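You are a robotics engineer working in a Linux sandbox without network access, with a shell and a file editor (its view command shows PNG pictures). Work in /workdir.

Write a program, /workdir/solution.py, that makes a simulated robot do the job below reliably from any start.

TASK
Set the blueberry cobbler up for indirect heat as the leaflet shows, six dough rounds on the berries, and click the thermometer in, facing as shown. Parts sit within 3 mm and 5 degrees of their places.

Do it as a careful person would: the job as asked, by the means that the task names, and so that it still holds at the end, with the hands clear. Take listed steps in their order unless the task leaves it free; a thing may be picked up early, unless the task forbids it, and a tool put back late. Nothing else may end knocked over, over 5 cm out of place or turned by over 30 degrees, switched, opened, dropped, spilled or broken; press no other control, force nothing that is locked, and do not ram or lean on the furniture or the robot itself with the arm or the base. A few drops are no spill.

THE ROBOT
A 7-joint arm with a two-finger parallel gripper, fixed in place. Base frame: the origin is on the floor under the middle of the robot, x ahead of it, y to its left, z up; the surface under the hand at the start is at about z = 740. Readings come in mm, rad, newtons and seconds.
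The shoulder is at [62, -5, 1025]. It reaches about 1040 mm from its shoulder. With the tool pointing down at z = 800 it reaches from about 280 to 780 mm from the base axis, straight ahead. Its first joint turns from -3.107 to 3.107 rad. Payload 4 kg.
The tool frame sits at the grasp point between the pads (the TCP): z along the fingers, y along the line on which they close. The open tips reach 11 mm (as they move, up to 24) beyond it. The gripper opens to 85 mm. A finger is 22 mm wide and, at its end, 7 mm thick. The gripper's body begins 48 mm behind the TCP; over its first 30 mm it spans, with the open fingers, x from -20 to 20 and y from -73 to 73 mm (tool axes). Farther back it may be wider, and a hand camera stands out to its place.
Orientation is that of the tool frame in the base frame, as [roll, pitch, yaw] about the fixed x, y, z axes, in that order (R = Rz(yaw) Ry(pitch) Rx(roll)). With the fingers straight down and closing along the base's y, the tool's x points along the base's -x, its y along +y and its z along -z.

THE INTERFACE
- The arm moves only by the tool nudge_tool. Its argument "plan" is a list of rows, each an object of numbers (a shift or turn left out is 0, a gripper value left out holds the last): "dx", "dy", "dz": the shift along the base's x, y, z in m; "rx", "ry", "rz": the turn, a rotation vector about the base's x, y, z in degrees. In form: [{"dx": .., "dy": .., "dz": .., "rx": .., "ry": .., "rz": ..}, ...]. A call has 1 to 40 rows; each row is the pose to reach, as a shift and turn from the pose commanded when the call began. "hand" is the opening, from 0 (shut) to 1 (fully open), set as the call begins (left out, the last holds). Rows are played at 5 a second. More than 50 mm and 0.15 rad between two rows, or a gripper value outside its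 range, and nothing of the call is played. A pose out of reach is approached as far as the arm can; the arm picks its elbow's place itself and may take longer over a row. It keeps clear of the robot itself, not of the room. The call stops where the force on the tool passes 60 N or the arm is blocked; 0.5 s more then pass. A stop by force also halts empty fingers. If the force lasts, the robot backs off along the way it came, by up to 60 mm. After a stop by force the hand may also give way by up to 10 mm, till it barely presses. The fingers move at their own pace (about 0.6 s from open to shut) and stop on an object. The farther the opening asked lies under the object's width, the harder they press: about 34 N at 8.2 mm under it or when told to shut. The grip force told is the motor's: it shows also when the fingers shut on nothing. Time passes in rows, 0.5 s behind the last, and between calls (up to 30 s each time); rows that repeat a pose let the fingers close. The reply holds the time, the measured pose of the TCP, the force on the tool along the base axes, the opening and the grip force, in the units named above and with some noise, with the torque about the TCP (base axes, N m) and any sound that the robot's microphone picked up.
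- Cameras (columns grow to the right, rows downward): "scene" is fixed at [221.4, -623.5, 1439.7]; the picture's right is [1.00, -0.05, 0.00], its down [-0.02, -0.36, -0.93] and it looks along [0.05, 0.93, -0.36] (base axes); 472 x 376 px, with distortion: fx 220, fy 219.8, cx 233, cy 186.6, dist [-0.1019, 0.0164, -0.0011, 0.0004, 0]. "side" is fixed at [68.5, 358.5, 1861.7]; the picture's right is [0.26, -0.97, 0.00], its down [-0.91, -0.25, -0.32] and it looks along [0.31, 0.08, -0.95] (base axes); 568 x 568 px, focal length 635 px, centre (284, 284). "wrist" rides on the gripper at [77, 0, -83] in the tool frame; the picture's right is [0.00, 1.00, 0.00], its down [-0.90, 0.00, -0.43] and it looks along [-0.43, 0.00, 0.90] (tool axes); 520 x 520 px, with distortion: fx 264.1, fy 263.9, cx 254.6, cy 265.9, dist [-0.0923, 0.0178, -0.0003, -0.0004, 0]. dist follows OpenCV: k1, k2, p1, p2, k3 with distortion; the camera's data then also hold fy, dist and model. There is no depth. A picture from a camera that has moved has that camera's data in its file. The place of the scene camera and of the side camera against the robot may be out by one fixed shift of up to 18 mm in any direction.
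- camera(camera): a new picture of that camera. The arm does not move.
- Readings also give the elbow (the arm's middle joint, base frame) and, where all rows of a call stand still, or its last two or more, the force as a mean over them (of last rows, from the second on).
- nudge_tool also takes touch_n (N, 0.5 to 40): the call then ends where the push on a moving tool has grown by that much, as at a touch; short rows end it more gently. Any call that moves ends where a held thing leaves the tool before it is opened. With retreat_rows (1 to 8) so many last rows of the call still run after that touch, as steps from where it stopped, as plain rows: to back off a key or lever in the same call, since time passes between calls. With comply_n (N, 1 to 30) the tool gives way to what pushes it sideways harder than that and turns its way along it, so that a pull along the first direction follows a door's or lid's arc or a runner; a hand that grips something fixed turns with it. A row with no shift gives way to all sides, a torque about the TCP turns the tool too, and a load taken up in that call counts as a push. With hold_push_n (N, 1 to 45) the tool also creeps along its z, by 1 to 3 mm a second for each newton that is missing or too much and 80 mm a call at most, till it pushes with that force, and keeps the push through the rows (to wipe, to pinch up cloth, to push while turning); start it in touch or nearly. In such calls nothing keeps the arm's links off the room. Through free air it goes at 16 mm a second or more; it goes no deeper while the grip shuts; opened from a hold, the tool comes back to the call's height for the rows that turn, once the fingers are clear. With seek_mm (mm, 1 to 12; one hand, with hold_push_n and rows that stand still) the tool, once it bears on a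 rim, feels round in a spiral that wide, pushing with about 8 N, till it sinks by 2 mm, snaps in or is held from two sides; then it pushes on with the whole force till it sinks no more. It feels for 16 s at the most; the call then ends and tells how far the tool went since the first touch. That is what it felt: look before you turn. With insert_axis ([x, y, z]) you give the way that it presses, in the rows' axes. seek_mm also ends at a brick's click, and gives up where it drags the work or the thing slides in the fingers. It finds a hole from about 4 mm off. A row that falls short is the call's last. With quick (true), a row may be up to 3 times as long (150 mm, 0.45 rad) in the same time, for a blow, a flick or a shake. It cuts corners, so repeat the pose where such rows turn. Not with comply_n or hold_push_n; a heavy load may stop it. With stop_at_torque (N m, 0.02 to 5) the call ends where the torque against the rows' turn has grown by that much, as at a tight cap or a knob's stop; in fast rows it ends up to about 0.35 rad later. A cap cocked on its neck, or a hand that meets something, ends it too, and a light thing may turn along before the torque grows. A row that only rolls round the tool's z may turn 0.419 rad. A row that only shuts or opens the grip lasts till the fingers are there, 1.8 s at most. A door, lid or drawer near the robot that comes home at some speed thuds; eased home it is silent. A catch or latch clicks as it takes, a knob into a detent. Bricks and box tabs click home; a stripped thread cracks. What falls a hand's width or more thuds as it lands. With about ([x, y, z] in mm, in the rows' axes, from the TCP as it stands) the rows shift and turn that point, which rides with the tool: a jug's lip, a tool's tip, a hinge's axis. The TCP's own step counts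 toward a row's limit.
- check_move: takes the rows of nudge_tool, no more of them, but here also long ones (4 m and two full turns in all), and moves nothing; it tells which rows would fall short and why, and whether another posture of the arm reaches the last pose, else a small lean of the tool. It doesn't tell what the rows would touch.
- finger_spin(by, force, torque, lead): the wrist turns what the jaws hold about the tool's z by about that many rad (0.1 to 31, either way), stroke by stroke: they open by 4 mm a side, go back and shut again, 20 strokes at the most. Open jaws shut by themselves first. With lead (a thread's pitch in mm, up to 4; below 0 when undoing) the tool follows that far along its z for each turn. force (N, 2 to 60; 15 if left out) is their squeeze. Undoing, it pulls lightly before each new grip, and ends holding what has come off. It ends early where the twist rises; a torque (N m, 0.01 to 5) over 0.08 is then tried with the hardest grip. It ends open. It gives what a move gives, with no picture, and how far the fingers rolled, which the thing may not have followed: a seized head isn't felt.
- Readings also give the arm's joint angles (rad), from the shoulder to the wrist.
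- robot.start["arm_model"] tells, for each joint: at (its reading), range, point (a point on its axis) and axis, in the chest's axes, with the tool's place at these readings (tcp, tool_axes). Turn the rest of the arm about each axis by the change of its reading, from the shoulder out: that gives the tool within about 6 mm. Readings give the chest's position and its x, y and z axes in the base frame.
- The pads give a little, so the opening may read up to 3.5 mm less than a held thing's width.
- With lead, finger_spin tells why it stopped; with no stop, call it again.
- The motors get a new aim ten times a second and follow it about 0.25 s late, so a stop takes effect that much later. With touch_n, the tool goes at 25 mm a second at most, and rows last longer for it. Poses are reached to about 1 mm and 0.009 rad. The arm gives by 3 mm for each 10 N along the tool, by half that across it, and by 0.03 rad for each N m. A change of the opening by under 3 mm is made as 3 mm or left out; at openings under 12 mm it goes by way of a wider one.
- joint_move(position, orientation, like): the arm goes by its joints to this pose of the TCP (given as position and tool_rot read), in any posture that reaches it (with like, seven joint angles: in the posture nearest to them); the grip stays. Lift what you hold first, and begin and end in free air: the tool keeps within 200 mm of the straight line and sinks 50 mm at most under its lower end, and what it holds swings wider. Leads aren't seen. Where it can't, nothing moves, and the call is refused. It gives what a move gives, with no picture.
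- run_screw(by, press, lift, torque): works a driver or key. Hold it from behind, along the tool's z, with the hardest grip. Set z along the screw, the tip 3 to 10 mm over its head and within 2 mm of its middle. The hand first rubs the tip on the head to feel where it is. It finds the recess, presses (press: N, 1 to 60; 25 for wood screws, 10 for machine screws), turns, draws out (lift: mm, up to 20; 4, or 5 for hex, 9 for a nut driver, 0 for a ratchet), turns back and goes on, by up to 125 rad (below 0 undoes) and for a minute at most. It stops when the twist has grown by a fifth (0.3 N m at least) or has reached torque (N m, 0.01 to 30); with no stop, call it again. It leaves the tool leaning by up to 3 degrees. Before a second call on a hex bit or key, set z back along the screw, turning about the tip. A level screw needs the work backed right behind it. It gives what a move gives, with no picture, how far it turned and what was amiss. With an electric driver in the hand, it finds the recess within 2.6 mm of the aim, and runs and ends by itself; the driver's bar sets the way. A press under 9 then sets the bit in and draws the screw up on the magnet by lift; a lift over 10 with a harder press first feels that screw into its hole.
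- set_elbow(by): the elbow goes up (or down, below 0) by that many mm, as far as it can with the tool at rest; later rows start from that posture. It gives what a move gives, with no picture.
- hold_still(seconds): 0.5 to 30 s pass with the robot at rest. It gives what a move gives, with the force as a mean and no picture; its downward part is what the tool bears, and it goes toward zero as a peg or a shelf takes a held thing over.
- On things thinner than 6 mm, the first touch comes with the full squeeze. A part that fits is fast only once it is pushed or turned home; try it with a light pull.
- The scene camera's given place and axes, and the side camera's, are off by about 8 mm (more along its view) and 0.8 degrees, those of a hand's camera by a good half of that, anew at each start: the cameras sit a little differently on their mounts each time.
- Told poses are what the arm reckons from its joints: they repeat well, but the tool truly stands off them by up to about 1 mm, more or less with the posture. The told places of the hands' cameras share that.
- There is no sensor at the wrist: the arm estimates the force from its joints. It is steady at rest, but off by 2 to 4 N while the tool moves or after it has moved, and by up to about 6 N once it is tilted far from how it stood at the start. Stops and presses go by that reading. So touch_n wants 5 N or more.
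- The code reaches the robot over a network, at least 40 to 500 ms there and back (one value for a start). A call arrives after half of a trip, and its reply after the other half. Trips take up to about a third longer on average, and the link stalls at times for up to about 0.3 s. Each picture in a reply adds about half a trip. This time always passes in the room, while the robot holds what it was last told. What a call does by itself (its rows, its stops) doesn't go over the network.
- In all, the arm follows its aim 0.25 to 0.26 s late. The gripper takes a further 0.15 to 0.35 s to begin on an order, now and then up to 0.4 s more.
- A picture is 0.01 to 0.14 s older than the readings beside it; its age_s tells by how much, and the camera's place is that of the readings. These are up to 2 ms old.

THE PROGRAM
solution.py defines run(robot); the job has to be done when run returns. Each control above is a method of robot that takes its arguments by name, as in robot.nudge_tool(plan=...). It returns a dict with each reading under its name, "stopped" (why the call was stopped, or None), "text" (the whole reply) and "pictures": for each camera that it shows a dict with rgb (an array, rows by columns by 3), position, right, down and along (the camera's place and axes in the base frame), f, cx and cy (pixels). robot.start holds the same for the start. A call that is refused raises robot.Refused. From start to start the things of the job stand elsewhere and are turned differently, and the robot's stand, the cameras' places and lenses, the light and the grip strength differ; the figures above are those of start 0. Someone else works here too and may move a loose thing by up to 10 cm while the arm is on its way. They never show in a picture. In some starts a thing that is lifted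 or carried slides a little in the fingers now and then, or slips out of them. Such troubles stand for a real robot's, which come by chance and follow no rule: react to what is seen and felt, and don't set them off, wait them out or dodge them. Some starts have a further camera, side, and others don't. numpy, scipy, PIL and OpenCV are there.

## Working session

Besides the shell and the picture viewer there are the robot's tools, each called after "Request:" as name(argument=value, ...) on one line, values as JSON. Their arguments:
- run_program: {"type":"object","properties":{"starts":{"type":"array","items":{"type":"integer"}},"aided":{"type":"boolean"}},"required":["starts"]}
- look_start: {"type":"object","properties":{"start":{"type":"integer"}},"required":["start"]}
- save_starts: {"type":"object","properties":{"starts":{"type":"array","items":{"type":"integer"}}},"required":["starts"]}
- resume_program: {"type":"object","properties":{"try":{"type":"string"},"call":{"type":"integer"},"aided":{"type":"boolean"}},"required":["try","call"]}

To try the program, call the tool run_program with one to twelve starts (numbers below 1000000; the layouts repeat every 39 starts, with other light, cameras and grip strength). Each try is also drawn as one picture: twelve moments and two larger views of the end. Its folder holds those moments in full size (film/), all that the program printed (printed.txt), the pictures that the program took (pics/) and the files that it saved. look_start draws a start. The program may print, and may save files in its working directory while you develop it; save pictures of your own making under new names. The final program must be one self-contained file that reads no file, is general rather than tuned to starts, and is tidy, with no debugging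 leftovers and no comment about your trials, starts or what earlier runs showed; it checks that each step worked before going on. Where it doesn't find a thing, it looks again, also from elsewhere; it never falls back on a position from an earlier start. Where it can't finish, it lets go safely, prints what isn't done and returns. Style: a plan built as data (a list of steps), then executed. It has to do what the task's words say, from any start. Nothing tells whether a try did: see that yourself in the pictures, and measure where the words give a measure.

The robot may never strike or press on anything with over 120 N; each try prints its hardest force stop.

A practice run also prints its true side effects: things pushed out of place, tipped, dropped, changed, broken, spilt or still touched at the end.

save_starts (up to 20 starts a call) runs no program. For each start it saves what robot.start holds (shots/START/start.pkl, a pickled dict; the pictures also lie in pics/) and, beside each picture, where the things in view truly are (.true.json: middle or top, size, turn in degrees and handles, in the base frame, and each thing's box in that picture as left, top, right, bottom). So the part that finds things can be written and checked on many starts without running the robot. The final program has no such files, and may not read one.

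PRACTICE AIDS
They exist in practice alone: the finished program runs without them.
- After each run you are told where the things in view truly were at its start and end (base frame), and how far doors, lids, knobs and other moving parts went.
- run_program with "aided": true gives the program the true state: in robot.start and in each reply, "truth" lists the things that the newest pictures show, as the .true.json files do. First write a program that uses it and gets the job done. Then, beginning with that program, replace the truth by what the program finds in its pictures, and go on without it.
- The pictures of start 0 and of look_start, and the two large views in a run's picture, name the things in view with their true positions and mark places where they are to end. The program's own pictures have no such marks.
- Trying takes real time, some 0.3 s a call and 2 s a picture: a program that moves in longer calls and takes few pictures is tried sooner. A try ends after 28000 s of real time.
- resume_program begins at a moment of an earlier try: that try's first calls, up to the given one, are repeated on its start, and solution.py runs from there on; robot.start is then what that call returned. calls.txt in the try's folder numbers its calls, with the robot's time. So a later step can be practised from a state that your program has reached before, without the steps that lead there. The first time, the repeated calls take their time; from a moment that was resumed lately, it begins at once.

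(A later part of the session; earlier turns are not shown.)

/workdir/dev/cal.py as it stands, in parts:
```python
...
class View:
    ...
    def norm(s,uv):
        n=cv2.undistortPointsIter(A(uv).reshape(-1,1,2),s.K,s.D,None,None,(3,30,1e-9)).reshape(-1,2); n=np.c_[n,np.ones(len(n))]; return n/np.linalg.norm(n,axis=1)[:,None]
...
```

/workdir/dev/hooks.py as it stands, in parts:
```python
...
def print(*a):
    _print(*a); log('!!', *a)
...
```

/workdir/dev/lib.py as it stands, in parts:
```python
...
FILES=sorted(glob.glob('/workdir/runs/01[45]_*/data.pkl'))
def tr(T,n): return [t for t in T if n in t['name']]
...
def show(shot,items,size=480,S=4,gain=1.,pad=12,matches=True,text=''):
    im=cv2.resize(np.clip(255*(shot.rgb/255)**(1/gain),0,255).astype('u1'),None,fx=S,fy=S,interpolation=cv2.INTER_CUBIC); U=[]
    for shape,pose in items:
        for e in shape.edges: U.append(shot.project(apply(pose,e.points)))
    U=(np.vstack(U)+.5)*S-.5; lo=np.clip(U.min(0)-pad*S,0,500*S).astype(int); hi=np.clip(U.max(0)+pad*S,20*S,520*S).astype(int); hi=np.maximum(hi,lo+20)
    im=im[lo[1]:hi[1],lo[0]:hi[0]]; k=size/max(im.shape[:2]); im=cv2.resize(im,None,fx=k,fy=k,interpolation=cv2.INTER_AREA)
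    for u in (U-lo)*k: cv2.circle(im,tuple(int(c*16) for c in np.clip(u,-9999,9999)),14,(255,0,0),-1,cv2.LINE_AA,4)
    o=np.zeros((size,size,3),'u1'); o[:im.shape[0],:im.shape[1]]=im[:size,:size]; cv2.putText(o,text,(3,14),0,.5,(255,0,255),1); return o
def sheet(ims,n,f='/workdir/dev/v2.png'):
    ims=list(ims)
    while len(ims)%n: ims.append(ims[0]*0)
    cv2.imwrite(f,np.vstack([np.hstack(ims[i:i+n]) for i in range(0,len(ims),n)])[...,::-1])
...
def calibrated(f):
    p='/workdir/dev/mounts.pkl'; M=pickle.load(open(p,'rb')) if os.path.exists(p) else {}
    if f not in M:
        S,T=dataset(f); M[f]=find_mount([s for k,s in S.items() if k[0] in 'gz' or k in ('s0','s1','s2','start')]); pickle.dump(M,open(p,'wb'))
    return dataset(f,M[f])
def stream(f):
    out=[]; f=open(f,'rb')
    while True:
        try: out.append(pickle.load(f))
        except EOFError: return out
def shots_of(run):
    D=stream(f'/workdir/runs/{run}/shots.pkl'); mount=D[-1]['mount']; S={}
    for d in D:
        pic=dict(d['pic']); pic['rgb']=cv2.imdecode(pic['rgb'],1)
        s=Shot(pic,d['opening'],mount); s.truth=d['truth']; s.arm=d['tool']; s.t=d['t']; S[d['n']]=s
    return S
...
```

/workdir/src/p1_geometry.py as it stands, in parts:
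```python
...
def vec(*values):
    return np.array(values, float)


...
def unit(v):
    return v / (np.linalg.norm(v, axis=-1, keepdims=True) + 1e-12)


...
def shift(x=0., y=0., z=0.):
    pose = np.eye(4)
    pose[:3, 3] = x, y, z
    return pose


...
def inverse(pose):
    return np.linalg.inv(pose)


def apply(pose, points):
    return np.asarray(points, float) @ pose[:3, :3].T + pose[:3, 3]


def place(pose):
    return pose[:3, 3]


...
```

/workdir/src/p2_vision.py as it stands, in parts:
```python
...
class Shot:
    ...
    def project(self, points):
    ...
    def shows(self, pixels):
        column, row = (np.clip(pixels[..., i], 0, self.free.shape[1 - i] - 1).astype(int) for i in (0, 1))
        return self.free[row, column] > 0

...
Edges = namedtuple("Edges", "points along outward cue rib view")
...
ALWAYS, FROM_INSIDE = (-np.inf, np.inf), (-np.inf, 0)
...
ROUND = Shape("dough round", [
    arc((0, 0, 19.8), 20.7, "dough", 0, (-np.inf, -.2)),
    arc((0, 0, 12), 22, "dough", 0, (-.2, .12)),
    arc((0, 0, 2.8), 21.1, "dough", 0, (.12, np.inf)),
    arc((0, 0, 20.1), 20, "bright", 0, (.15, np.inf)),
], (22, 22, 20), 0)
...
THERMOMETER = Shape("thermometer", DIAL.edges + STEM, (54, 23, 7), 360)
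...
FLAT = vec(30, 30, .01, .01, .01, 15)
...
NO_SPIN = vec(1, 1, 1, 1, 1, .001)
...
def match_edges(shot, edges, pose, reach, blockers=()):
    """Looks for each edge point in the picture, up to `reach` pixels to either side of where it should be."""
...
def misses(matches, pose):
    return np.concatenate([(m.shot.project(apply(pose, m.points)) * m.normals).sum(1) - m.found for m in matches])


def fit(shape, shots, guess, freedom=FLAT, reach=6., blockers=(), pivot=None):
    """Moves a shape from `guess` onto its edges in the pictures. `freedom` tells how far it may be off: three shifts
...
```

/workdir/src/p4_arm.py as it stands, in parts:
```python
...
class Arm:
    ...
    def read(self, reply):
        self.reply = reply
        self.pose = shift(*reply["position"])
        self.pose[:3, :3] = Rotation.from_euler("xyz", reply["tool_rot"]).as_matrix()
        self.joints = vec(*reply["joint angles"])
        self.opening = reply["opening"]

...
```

```bash
cd /workdir; grep -v "seek\|found\|  grate\|far view" runs/018_start0/log.txt | awk '/sits/{l=$0; next} l{print l; l=""} {print}' | cut -c1-170
```

```text
== finding the grate and the parts t 0.00
grate [545.2 507.7 739.8] 88.97 0.91 (0.14 0.83) 9
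== freeing the parts to be lifted t 39.40
== the heat shield on the grate t 39.40
  #10 top heat shield [521.3 812.6 739.8] tilt 0.0 err [ 0.3  0.6 -0.2] yaw -0.2 truetilt 0
  grip heat shield lean 45 (0.60 0.25 0.23)
  near 0.88 (0.59 0.85)
  #11 near heat shield [521.5 812.5 739.8] tilt 0.0 err [ 0.5  0.5 -0.2] yaw -0.2 truetilt 0
  shut 2.70 29.40 (-0.50 0.40 -0.60) [-0.2 -0.2  0.8]
  #12 grasp err [ 0.5 -0.5 -0.2] yaw -0.2 truetilt 0
  #13 hold (0.99 False [0.4 0.2 0.1] [ 1.  -0.7  0.3]) 3.20 29.30 err [-0.2 -0.5  1.6] yaw -0.8 truetilt 2
  way (20 0 -87 0 1) 20.00
  #14 hold (0.95 False [1.  0.1 0.4] [ 1.7 -1.3  0.4]) 3.20 29.50 err [ 0.1 -0.3  1.1] yaw -0.1 truetilt 2
  lowered [ 0.1  0.4 -1. ] (-1.00 -0.90 3.30)
  #15 down err [-0.4  0.2 -0.2] yaw 0.2 truetilt 0
  #16 sits heat shield (0 0) 0.96 [ 0.3 -0.1  0.5] err [-0.3 -0.3  0.8] yaw 0.5 truetilt 0
== the trivet in the shield t 93.40
  #17 top trivet [638.1 141.8 739.8] tilt 0.0 err [ 0.1 -0.2 -0.2] yaw -0.3 truetilt 0
  grip trivet lean 12 (0.12 0.09 0.04)
  near 0.85 (0.74 0.19)
  #18 near trivet [637.9 141.9 739.8] tilt 0.0 err [-0.1 -0.1 -0.2] yaw -0.3 truetilt 0
  shut 48.10 34.10 (-0.80 -2.00 -1.00) [-0.4 -0.6  0.3]
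  #19 grasp err [ 0.9 -0.1 -0.2] yaw -0.3 truetilt 0
  #20 hold (0.79 False [-1.5 -0.7 -1.1] [-0.7 -0.9 -0.1]) 48.10 33.40 err [ 0.2  2.1 -0.1] yaw -0.4 truetilt 0
  way (20 130 66 0 1) 13.10
  #21 hold (0.74 False [-0.7  0.8 -0.4] [-0.1 -0.1 -0.2]) 48.10 34.30 err [-0.  -0.1 -0.2] yaw -0.3 truetilt 0
  lowered [-0.2 -0.3 -1.2] (-0.90 0.60 1.50)
  #22 down err [ 0.4  0.5 -0.4] yaw 0.2 truetilt 0
  #23 sits trivet (0 0) 0.86 [-0.8 -1.8  0.4] err [-0.2 -0.1  0.8] yaw -0.2 truetilt 0
  #24 top trivet [544.7 519.6 761.8] tilt 0.0 err [-0.3 -0.4  0.8] yaw -0.4 truetilt 0
  grip trivet lean 12 (0.12 0.07 0.04)
  near 0.88 (0.94 0.21)
  #25 near trivet [544.8 519.6 761.8] tilt 0.0 err [-0.2 -0.4  0.8] yaw -0.5 truetilt 0
  shut 48.10 33.90 (-1.70 -0.90 -0.10) [-0.3 -0.5  0.1]
  #26 grasp err [-0.2  0.6  0.8] yaw -0.5 truetilt 0
  #27 hold (0.75 False [-0.2  0.9  1.4] [-0.4  0.3  0.1]) 48.10 33.70 err [-0.2 -0.1 -0.5] yaw -0.7 truetilt 0
  way (0 0 0 0 1) 20.00
  #28 hold (0.86 False [0.1 1.2 0.2] [0.2 0.1 0.1]) 48.10 33.90 err [-0.  -0.6  0.4] yaw -0.1 truetilt 0
  lowered [-0.2  0.2  0.1] (-0.90 -1.00 5.30)
  #29 down err [-0.1  0.2  0.9] yaw -0.3 truetilt 0
  #30 sits trivet (0 0) 0.90 [-0.2  0.8 -0.3] err [-0.5 -0.4  0.8] yaw 0.1 truetilt 0
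== the dish on the trivet t 161.40
  #31 top dish [369.3 182.1 739.8] tilt 0.0 err [ 0.3  0.1 -0.2] yaw -0.1 truetilt 0
  grip dish lean 20 (0.00 0.11 0.01)
  near 0.82 (1.25 0.51)
  #32 near dish [369.6 181.6 739.8] tilt 0.0 err [ 0.6 -0.4 -0.2] yaw 0.0 truetilt 0
  shut 4.90 31.80 (0.90 0.00 -1.00) [0.6 0.2 0.2]
  #33 grasp err [ 0.6 -0.4 -1.2] yaw 0.0 truetilt 1
  #34 hold (0.67 False [ 0.8 -0.6 -0.8] [-0.5 -0.2 -0.5]) 4.90 31.60 err [ 1.3 -1.1  0.1] yaw 0.6 truetilt 2
  way (0 0 166 0 1) 19.98
  #35 hold (0.66 False [ 0.5 -0.5  2.2] [-2.8 -0.5  0.1]) 4.90 31.50 err [ 0.3  0.9 -1.7] yaw -0.0 truetilt 2
  lowered [-0.2  0.7 -1.1] (-1.70 -0.90 0.00)
  #36 down err [ 0.4  0.9 -2.3] yaw 0.2 truetilt 3
  #37 sits dish (0 0) 0.90 [-0.3 -1.   0.2] err [ 0.3 -0.7  0.8] yaw 0.2 truetilt 0
== the front middle dough round t 206.30
  #38 top dough round [288.6 605.5 752. ] tilt 1.8 err [ 0.3 -0.4  4. ] yaw 0.0 truetilt 0
  grip dough round lean 12 (0.12 0.01 0.06)
  near 0.86 (1.77 1.97)
  #39 near dough round [288.4 605.1 747.8] tilt 0.0 err [ 0.4 -0.9 -0.2] yaw 0.0 truetilt 0
  shut 40.00 3.10 (-1.30 -1.00 0.50) [-0.1 -0.1  0.6]
  #40 grasp err [-0.6  0.1 -0.2] yaw 0.0 truetilt 0
  #41 hold (0.57 True [-3.3  0.1  4.5] [-0.  -2.3 -0. ]) 40.00 2.90 err [-1.2 -3.1 -5.4] yaw 0.0 truetilt 0
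  way (20 0 -61 0 1) 20.00
  #42 hold (0.62 False [-1.  0.  2.] [-0.  -3.3  0. ]) 40.00 2.60 err [-4.1 -0.5 -7. ] yaw 0.0 truetilt 2
  lowered [-0.5  0.1 -0.9] (-0.40 -1.20 -1.00)
  #43 down err [-3.1  0.1 -5.1] yaw 0.0 truetilt 2
  #44 sits dough round (0 -28) 0.72 [ 0.4 -0.4  0. ] err [-0.3 -0.7  0.8] yaw 0.0 truetilt 0
== the front left dough round t 238.70
  #45 top dough round [388.5 616.5 747.8] tilt 0.0 err [ 0.5 -0.5  2.8] yaw 0.0 truetilt 16
  grip dough round lean 45 (0.45 0.10 0.45)
  near 0.93 (0.39 0.26)
  #46 near dough round [388.3 616.4 747.8] tilt 0.0 err [ 0.3 -0.6  2.8] yaw 0.0 truetilt 16
  shut 39.70 2.70 (-1.80 -0.60 -0.30) [-0.1 -0.2  0.1]
  #47 grasp err [-0.7  0.4  2.8] yaw 0.0 truetilt 17
  #48 hold (0.55 False [-1.5  0.   1.6] [-6.   0.1  0. ]) 39.70 2.80 err [-0.3 -0.  -0.2] yaw 0.0 truetilt 17
  way (80 -50 104 0 1) 20.00
  #49 hold (0.68 False [-0.2  0.   0. ] [-6.  -0.1 -0. ]) 39.70 2.00 err [ 1.2 -0.6  1.4] yaw 0.0 truetilt 17
  lowered [1.1 0.4 1.7] (-0.60 -0.30 2.20)
  #50 down err [-0.7 -0.9 -0.5] yaw 0.0 truetilt 9
  #51 sits dough round (0 -28) 0.72 [ 0.5 -0.6  0. ] err [-0.4 -1.4  0.8] yaw 0.0 truetilt 0
== the front right dough round t 287.50
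  #52 top dough round [381.4 414.6 754. ] tilt 0.3 err [ 0.4 -0.3  6. ] yaw 0.0 truetilt 0
  grip dough round lean 0 (0.00 0.02 0.72)
  near 0.65 (2.71 1.30)
  #53 near dough round [380.5 413.3 754.6] tilt 8.5 err [ 0.3 -0.4  6.5] yaw 0.0 truetilt 0
  grip dough round lean 0 (0.00 0.02 0.72)
  shut 38.90 0.90 (-1.50 0.80 0.90) [-0.3 -0.6  0.2]
  #54 grasp err [ 0.3 -0.4  6.5] yaw 0.0 truetilt 0
  lost 38.30 0.00
!! Trouble with the front right dough round: the dough round isn't in the fingers.
  #56 top dough round [380.7 415.1 754. ] tilt 4.7 err [0.3 0.6 6. ] yaw 0.0 truetilt 0
  grip dough round lean 0 (0.00 0.02 0.72)
  near 0.81 (3.86 4.40)
  #57 near dough round [380.4 413.9 752.9] tilt 6.1 err [0.3 0.6 4.9] yaw 0.0 truetilt 0
  grip dough round lean 0 (0.00 0.02 0.72)
  shut 38.90 0.70 (1.00 -0.60 1.30) [0.2 0.8 1.2]
  #58 grasp err [ 0.3 -0.4  4.9] yaw 0.0 truetilt 0
  lost 38.30 0.00
!! Trouble with the front right dough round: the dough round isn't in the fingers.
  #60 top dough round [381.6 414.9 754.4] tilt 4.4 err [0.1 0.4 6.4] yaw 0.0 truetilt 0
  grip dough round lean 0 (0.00 0.02 0.72)
  near 0.86 (2.96 1.03)
  #61 near dough round [380.5 414.2 747.8] tilt 0.0 err [-0.5  0.2 -0.2] yaw 0.0 truetilt 0
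  shut 39.70 3.00 (0.10 -1.70 1.90) [-0.4  0.6 -0.1]
  #62 grasp err [ 0.5 -0.8 -0.2] yaw 0.0 truetilt 0
  #63 hold (0.37 False [0.3 0.  0.3] [-0.   3.1 -0. ]) 39.70 3.00 err [ 1.  -0.5 -0.7] yaw 0.0 truetilt 0
  way (20 0 36 0 1) 19.90
  #64 hold (0.53 False [0.5 0.  3. ] [ 0.  -5.4  0. ]) 39.70 2.40 err [ 1.1 -0.4 -3.1] yaw 0.0 truetilt 0
  lowered [-0.2  0.1 -1.1] (-0.90 -1.10 -0.50)
  #65 down err [ 1.1 -0.8 -0.3] yaw 0.0 truetilt 0
  #66 sits dough round (0 -28) 0.68 [ 0.5 -0.5  0. ] err [-0.6 -1.1  0.8] yaw 0.0 truetilt 0
== the back middle dough round t 366.40
  #67 top dough round [307.2 415.4 752.9] tilt 0.6 err [0.3 0.3 4.9] yaw 0.0 truetilt 0
  grip dough round lean 12 (0.12 0.02 0.16)
  near 0.90 (4.23 2.91)
  #68 near dough round [306.5 414.3 752.8] tilt 7.8 err [0.4 0.3 4.7] yaw 0.0 truetilt 0
  grip dough round lean 12 (0.12 0.03 0.13)
  shut 39.70 3.30 (-1.10 -0.80 0.90) [ 0.6 -0.4 -0. ]
  #69 grasp err [-0.6  0.3  4.7] yaw 0.0 truetilt 0
    nudge 384.70 stopped in row 4: the held thing left the tool; th ()  (13.95 0.00) (-1.20 0.20 -2.00) 38.30 0.10
  lost 38.30 0.10
!! Trouble with the back middle dough round: the dough round isn't in the fingers.
  #70 top dough round [306.6 414.8 752.8] tilt 2.0 err [ 0.3 -0.1  4.8] yaw 0.0 truetilt 0
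  grip dough round lean 12 (0.12 0.02 0.16)
  near 0.80 (3.77 2.64)
  #71 near dough round [305.6 413.4 753.4] tilt 9.0 err [ 0.2 -0.2  5.3] yaw 0.0 truetilt 0
  grip dough round lean 12 (0.12 0.02 0.13)
  shut 38.90 1.40 (1.00 -1.40 2.20) [-0.6  0.   1. ]
  #72 grasp err [ 0.2 -0.2  5.3] yaw 0.0 truetilt 0
    nudge 402.40 stopped in row 1: the held thing left the tool; th ()  (38.60 0.11) (-1.20 -0.90 -1.10) 38.30 0.10
  lost 38.30 0.10
!! Trouble with the back middle dough round: the dough round isn't in the fingers.
  #73 top dough round [305.3 413.8 754.3] tilt 5.6 err [-0.2 -0.4  6.3] yaw 0.0 truetilt 0
  grip dough round lean 12 (0.12 0.02 0.13)
  near 0.47 (1.83 0.97)
  #74 near dough round [305.1 413.4 753.9] tilt 7.7 err [-0.2 -0.5  5.8] yaw 0.0 truetilt 0
  shut 38.30 1.10 (-0.80 -1.10 2.60) [ 0.2 -0.1  0.7]
  #75 grasp err [-0.2 -0.5  5.8] yaw 0.0 truetilt 0
  lost 38.30 0.10
!! Trouble with the back middle dough round: the dough round isn't in the fingers.
  #77 top dough round [306.7 414.6 754.4] tilt 3.0 err [ 0.2 -0.4  6.4] yaw 0.0 truetilt 0
  grip dough round lean 12 (0.12 0.02 0.16)
  near 0.43 (2.48 2.09)
  #78 near dough round [305.5 413.2 753.8] tilt 8.6 err [ 0.2 -0.5  5.7] yaw 0.0 truetilt 0
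  grip dough round lean 12 (0.12 0.02 0.13)
  shut 38.30 0.60 (-1.40 0.20 0.90) [ 0.  -0.   0.7]
  lost 38.30 0.60
!! Trouble with the back middle dough round: the dough round isn't in the fingers.
  #79 top dough round [306.9 414.  753.2] tilt 3.5 err [-0.2  0.6  5.2] yaw 0.0 truetilt 0
  grip dough round lean 12 (0.12 0.05 0.13)
  near 0.78 (2.77 3.78)
  #80 near dough round [306.4 414.2 747.8] tilt 0.0 err [-0.6  0.2 -0.2] yaw 0.0 truetilt 0
  shut 39.70 2.50 (-0.50 -1.00 2.30) [-0.6  0.2  0.1]
  #81 grasp err [ 0.4 -0.8 -0.2] yaw 0.0 truetilt 0
  #82 hold (0.49 False [-0.  -0.   3.1] [  0.  -11.1  -0. ]) 39.70 2.50 err [-0.  -1.5 -3.2] yaw 0.0 truetilt 0
  way (20 0 -46 0 1) 13.30
  #83 hold (0.64 False [ 3.4 -0.   0.1] [-0.  -5.7 -0. ]) 39.70 2.00 err [ 2.6 -0.4  1.2] yaw 0.0 truetilt 0
  lowered [ 0.3  0.5 -1.2] (-0.70 0.70 2.40)
  #84 down err [ 0.2 -0.9 -0.4] yaw 0.0 truetilt 0
  #85 sits dough round (0 28) 0.71 [0.6 0.6 0. ] err [ 0.8 -0.   0.8] yaw 0.0 truetilt 0
== the back left dough round t 469.70
  #86 top dough round [383.3 490.4 752.9] tilt 5.6 err [ 0.3 -0.5  4.8] yaw 0.0 truetilt 0
  grip dough round lean 35 (0.35 0.09 0.69)
  near 0.87 (0.47 0.12)
  #87 near dough round [382.9 490.4 753. ] tilt 3.4 err [ 0.3 -0.5  5. ] yaw 0.0 truetilt 0
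  shut 39.20 2.50 (-2.10 -0.30 1.40) [ 0.  -0.   0.3]
  #88 grasp err [-0.7  0.5  5. ] yaw 0.0 truetilt 0
  #89 hold (0.53 False [-1.1  0.1  2.8] [-0.  -5.9  0. ]) 39.20 2.50 err [-0.2  0.3  2.8] yaw 0.0 truetilt 0
  way (20 0 29 0 1) 14.99
  #90 hold (0.67 False [-1.  -0.   1.7] [ 0.  -0.2  0. ]) 39.20 2.90 err [0.2 0.  3.3] yaw 0.0 truetilt 4
  lowered [0.3 1.  2.6] (-1.10 -1.10 4.00)
  #91 down err [-0.6 -0.7  3.4] yaw 0.0 truetilt 0
  #92 sits dough round (0 28) 0.81 [0.1 0.7 0. ] err [0.6 0.1 0.8] yaw 0.0 truetilt 0
== the back right dough round t 508.20
  #93 top dough round [308.5 491.5 753.4] tilt 1.6 err [0.3 0.3 5.4] yaw 0.0 truetilt 0
  grip dough round lean 0 (0.00 0.02 0.96)
  near 0.95 (3.21 1.57)
  #94 near dough round [309.2 492.7 749.7] tilt 3.1 err [0.9 1.3 1.7] yaw 0.0 truetilt 0
  shut 39.20 3.10 (-0.40 -0.50 2.60) [0.6 0.3 0.5]
  #95 grasp err [-0.1  1.3  1.7] yaw 0.0 truetilt 0
  #96 hold (0.46 False [0.3 0.  0.4] [-6.   0.6  0. ]) 39.20 2.80 err [1.4 1.  1.6] yaw 0.0 truetilt 0
  way (20 0 -16 0 1) 17.38
  #97 hold (0.51 False [-0.5  0.1  3. ] [-0.  -1.1  0. ]) 39.20 2.60 err [ 0.   0.6 -0.9] yaw 0.0 truetilt 3
  lowered [0.2 0.7 0.2] (-2.00 -0.40 4.00)
  #98 down err [-0.2  1.   1. ] yaw 0.0 truetilt 0
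  #99 sits dough round (0 28) 0.80 [0.5 0.3 0. ] err [ 0.7 -0.   0.8] yaw 0.0 truetilt 0
== the thermometer clicked in, facing the front t 543.50
  #100 top thermometer [273.9 696.5 747.5] tilt 0.0 err [ 0.4  0.1 -0.5] yaw 0.2 truetilt 91
  grip thermometer lean 50 (0 0.54 0.03)
  near 0.99 (0.65 2.06)
  #101 near thermometer [273.8 696.4 747.5] tilt 0.0 err [ 0.3 -0.1 -0.5] yaw 0.3 truetilt 91
  shut 45.90 33.90 (-1.30 -1.10 2.10) [-0.   0.3  0.1]
  #102 grasp err [ 0.3 -0.1 -0.5] yaw 0.3 truetilt 91
  #103 hold (0.92 True [ 0.8 -0.2 -0.3] [ 1.  -8.  -0.1]) 45.90 34.20 err [-0.7  0.2 -0.9] yaw 1.1 truetilt 91
  way (0 0 -89 0.30 0.70) 14.94
  #104 hold (0.91 True [-0.2 -0.4 -0.6] [-1.3  0.2 -1. ]) 45.90 33.70 err [-0.2  1.6  0.6] yaw -70.8 truetilt 9
  #105 hold (0.90 True [-2.6 -0.3  2.5] [-0.1 13.   1.4]) 45.90 33.50 err [-0.3  1.8 -0.9] yaw -3.9 truetilt 8
    nudge 586.70 stopped in row 11: the force on the tool changed b ()  (2.11 0.22) (0.90 2.00 -3.00) 45.90 33.30
  #106 hold (0.79 True [ 2.4 -0.6 -1.7] [-10.8  -1.1   0.9]) 45.90 33.30 err [-2.6 -1.  -0.7] yaw 86.1 truetilt 3
  tip [ 2.4 -8.2 -6.5] 8.51
  #107 hold (0.87 True [ 1.6 -0.3 -1. ] [ 0.4 -3.4  1. ]) 45.90 33.50 err [ 0.  -1.2 -0. ] yaw 7.1 truetilt 3
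  #108 hold (0.77 True [-1.5 -0.1  0.4] [-0.2  5.3  0.5]) 45.90 33.20 err [ 0.4 -1.4 -0.3] yaw -2.9 truetilt 2
    nudge 595.10 stopped in row 8: the force on the tool changed by ()  (8.45 0.48) (-1.50 -0.70 0.60) 45.90 34.00
  #109 hold (0.83 True [-2.4 -0.3  1.3] [16.4  4.   1.1]) 45.90 34.00 err [ 4.1 -0.8  0.6] yaw 64.9 truetilt 4
  tip [ 1.5 10.6  1. ] 10.94
  #110 hold (0.88 True [ 3.1 -0.3 -3.5] [-0.2  8.2  0.1]) 45.90 34.20 err [-0.1 -7.1 -1.1] yaw -1.5 truetilt 3
  #111 hold (0.96 True [ 0.3 -0.4  0.3] [ -0.4 -19.7   0.6]) 45.90 33.30 err [ 0.3 -1.9 -0.3] yaw 2.7 truetilt 15
  #112 hold (0.83 True [-4.5 -0.4  4.2] [0.4 7.5 0.6]) 45.90 33.70 err [ 0.6  1.4 -0.4] yaw 0.6 truetilt 1
  tip [ 3.1  0.6 -8.4] 7.18
  grip thermometer lean 90 (0.00 0.09 0.02)
  shut 14.00 33.20 (-1.70 0.00 -0.30) [-0.2 -0.3 -1.1]
  press 109.51 (-1.80 -2.00 2.70)
  press 108.61 (-1.40 -2.70 5.00)
  press 108.11 (-2.20 -2.90 7.30)
  press 107.51 (-2.40 -4.20 9.70)
  press 106.91 (-2.30 -4.70 11.80)
    nudge 635.70 None (heard: snap)  (2.20 0.00) (-1.90 -2.60 10.70) 14.00 33.60
  press 102.71 (-1.90 -2.60 10.70)
== the last look over the cobbler t 640.90
  #113 sits dough round (0 28) 0.82 [0.4 0.4 0. ] err [0.5 0.  0.8] yaw 0.0 truetilt 0
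== None t 649.20
!! Done.
```

View /workdir/runs/018_start0/film.png

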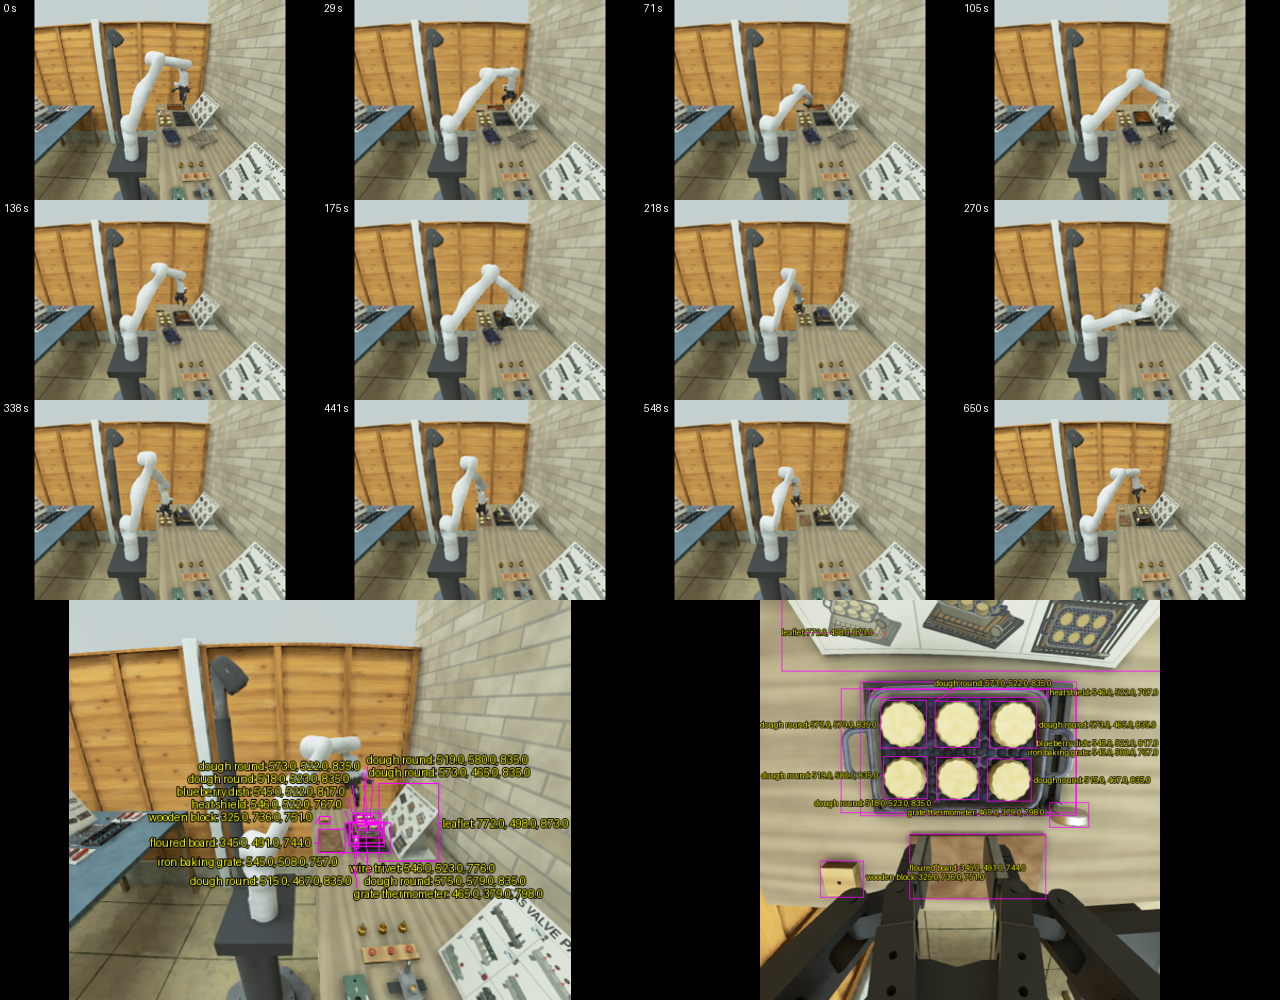

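```bash
cd /workdir
cat > dev/a1.py <<'E'
exec(open('/workdir/dev/lib.py').read())
S=shots_of('018_start0'); H={h['n']:h for h in stream('/workdir/runs/018_start0/holds.pkl')}
off=inverse(S[102].arm)@H[102]['expected']
ims=[show(S[n],[(THERMOMETER,S[n].arm@off)],size=400,pad=40,text=str(n)) for n in (102,103,105,112)]
for n in (52,53,67,68,45,46,62,65):
    s=S[n]; T=[t for t in s.truth if 'round' in t['name']]
    t=min(T,key=lambda t:np.linalg.norm(s.project(vec(*t['centre']))-(260,280)))
    ims.append(show(s,[(ROUND,shift(*t['centre'])@shift(z=-10))],size=400,pad=14,text=str(n),S=6))
sheet(ims,4)
E
python3 dev/a1.py
```

```text
(no output)
```

View /workdir/dev/v2.png

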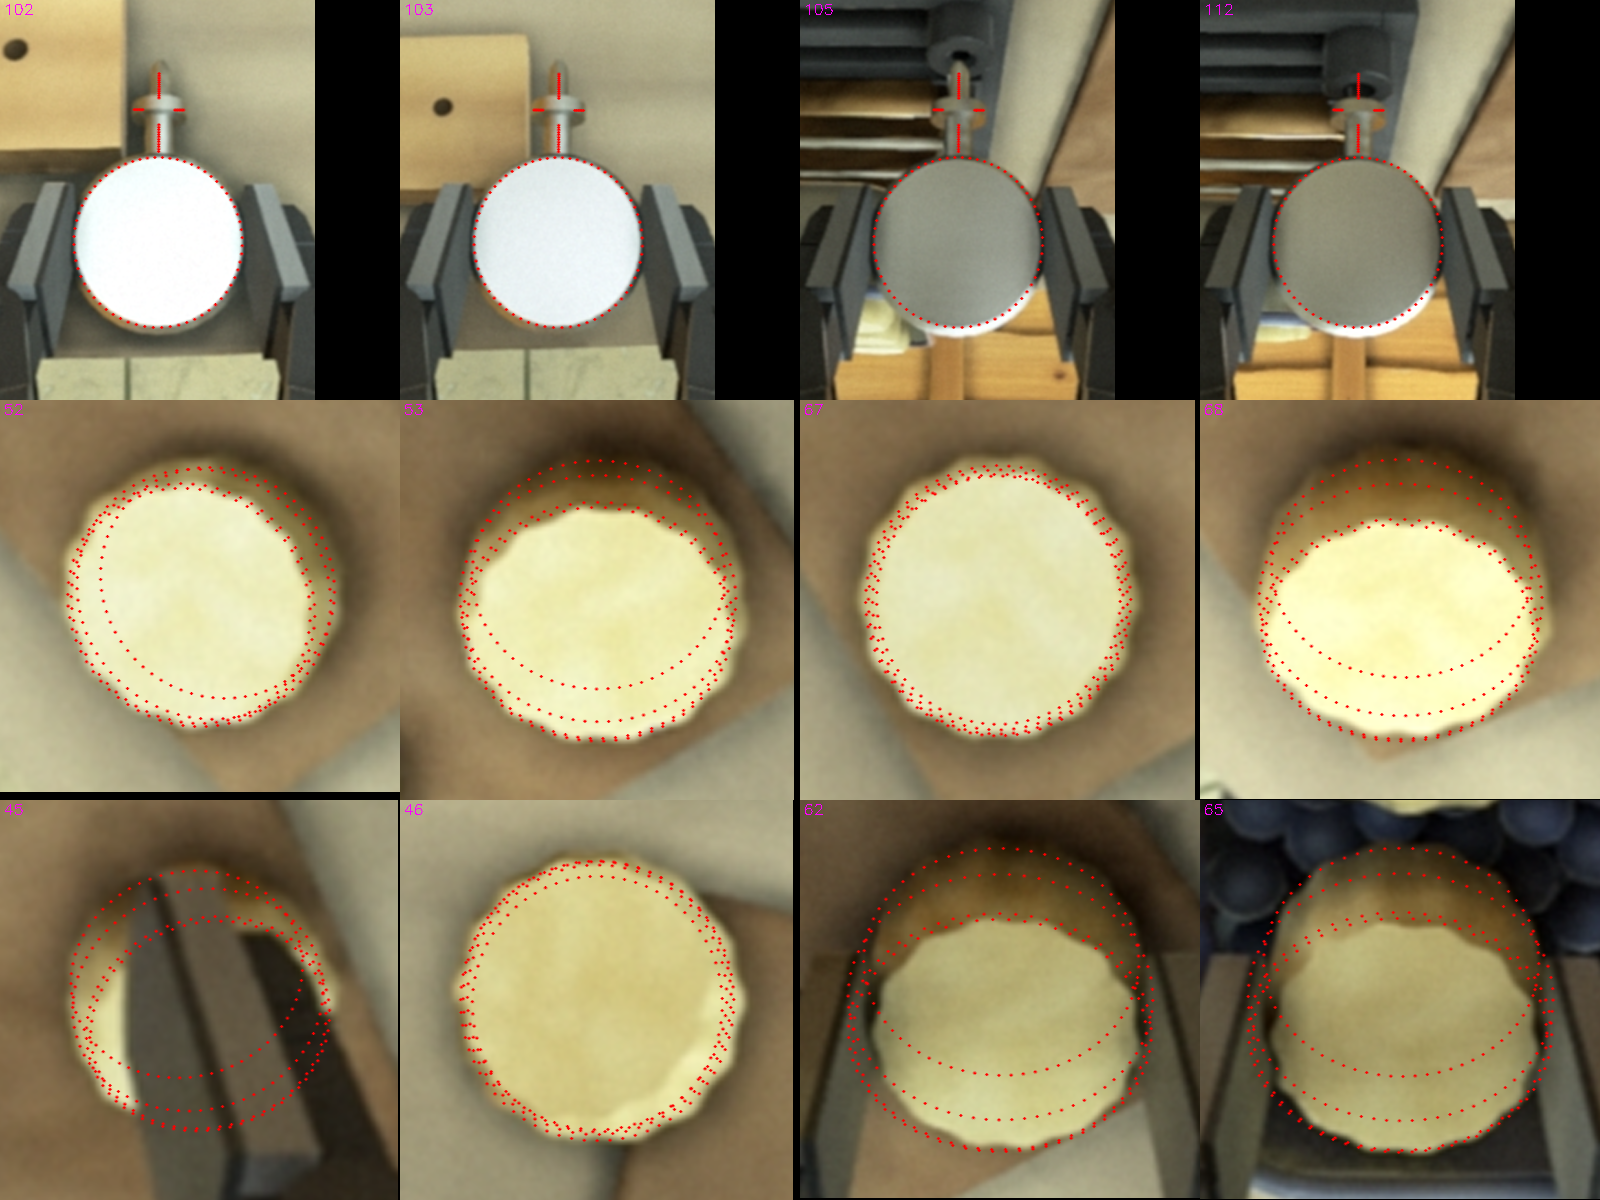

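```bash
cd /workdir; cat > dev/a1.py <<'E'
exec(open('/workdir/dev/lib.py').read())
S=shots_of('018_start0'); H={h['n']:h for h in stream('/workdir/runs/018_start0/holds.pkl')}
off=inverse(S[102].arm)@H[102]['expected']
def ring(x,r,span=75): 
    a=np.radians(np.arange(-span,span+1,10)); p=np.c_[x+0*a,r*np.sin(a),r*np.cos(a)]; return Edges(p,p,p,'any',0,ALWAYS)
def pts(p): p=np.array(p,float); return Edges(p,p,p,'any',0,ALWAYS)
M=THERMOMETER._replace(edges=[ring(37,8),ring(39.5,8),pts([(54,0,0),(50,2.8,0),(50,-2.8,0),(30,3.8,0),(30,-3.8,0)])])
ims=[]
for n in (100,101,102,103,104,105,107,108):
    pose=S[n].arm@off if n>101 else H[102]['expected']
    ims.append(show(S[n],[(M,pose)],size=400,pad=9,text=str(n),S=12))
sheet(ims,4)
E
python3 dev/a1.py
```

```text
(no output)
```

View /workdir/dev/v2.png

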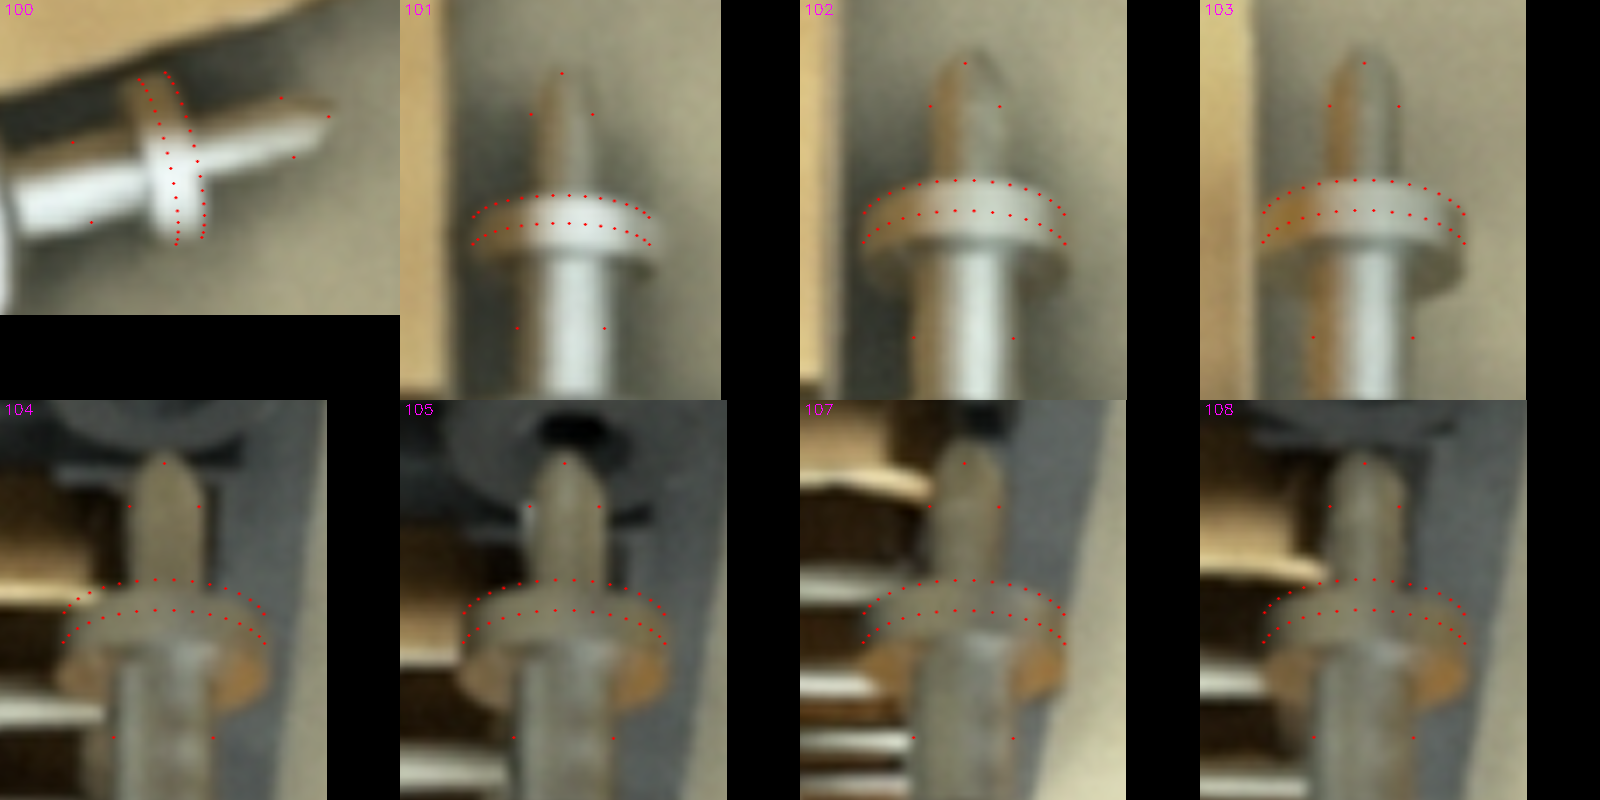

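```bash
cd /workdir; cat > dev/a3.py <<'E'
exec(open('/workdir/dev/lib.py').read())
sets=[(f.split('/')[-2],list(calibrated(f)[0].values()),calibrated(f)[1]) for f in FILES]
S=shots_of('018_start0'); sets.append(('018',[S[n] for n in (38,39,52,53,56,57,67,68,86,87,93,94)],None))
rows=[]
for name,shots,T in sets:
    R=[]
    for s in shots:
        for t in tr(T if T else s.truth,'round'):
            if t['tilt']>1: continue
            p=shift(*t['centre'])@shift(z=-10); d=np.linalg.norm(s.eye-place(p))
            if d>330 or not s.shows(s.project(apply(p,ROUND.edges[1].points))).all(): continue
            f=fit(ROUND,[s],p,FLAT*NO_SPIN,3.)
            if f.support<.5: continue
            r=[]
            for k,e in enumerate(ROUND.edges):
                m=match_edges(s,e,f.pose,3.)
                if m is None: r.append(np.nan); continue
                P=apply(f.pose,m.points); out=unit(m.points*(1,1,0))@f.pose[:3,:3].T
                scale=((s.project(P+out)-s.project(P))*m.normals).sum(1)
                v=-misses([m],f.pose)/scale; ok=m.weight>.5
                r.append(np.mean(v[ok]) if ok.sum()>5 else np.nan)
            R.append(r+[d])
    R=np.array(R); print(name,len(R),np.nanmean(R,0),np.nanstd(R,0)); rows.append(R)
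E
python3 dev/a3.py 2>&1 | grep -v Warn
```

```text
014_start0 9 [ -0.02   0.38   0.02  -0.61 234.83] [ 0.17  0.15  0.24  0.18 30.94]
014_start3 8 [  0.12   0.52   0.17  -0.34 265.38] [ 0.25  0.18  0.46  0.19 39.42]
015_start40 8 [ -0.15  -0.14  -0.48  -0.52 272.45] [ 0.16  0.32  0.99  0.17 46.96]
015_start41 8 [  0.04   0.28   0.35  -0.7  246.6 ] [ 0.08  0.32  0.24  0.21 41.22]
015_start43 6 [  0.07   0.17   0.01  -0.74 245.73] [ 0.21  0.23  0.21  0.28 35.51]
015_start44 7 [ -0.02   0.22   0.24  -0.56 237.29] [ 0.15  0.24  0.31  0.23 32.3 ]
015_start45 11 [  0.09   0.43  -0.19  -0.05 270.3 ] [ 0.19  0.24  0.66  0.16 41.36]
015_start47 13 [ -0.01   0.06  -0.06  -0.44 240.56] [ 0.17  0.34  0.28  0.2  41.66]
015_start48 7 [ -0.02   0.16  -0.19  -0.51 254.79] [ 0.19  0.28  0.82  0.34 43.25]
015_start49 5 [  0.05   0.24  -0.16  -0.34 251.71] [ 0.21  0.2   0.83  0.   39.38]
015_start50 11 [  0.11   0.28   0.1   -0.6  239.4 ] [ 0.13  0.3   0.49  0.23 35.21]
015_start52 9 [ -0.02   0.19   0.16  -0.44 239.53] [ 0.24  0.28  0.32  0.13 30.37]
018 30 [  0.08   0.42   0.24  -0.33 217.45] [ 0.17  0.22  0.46  0.25 29.48]
```

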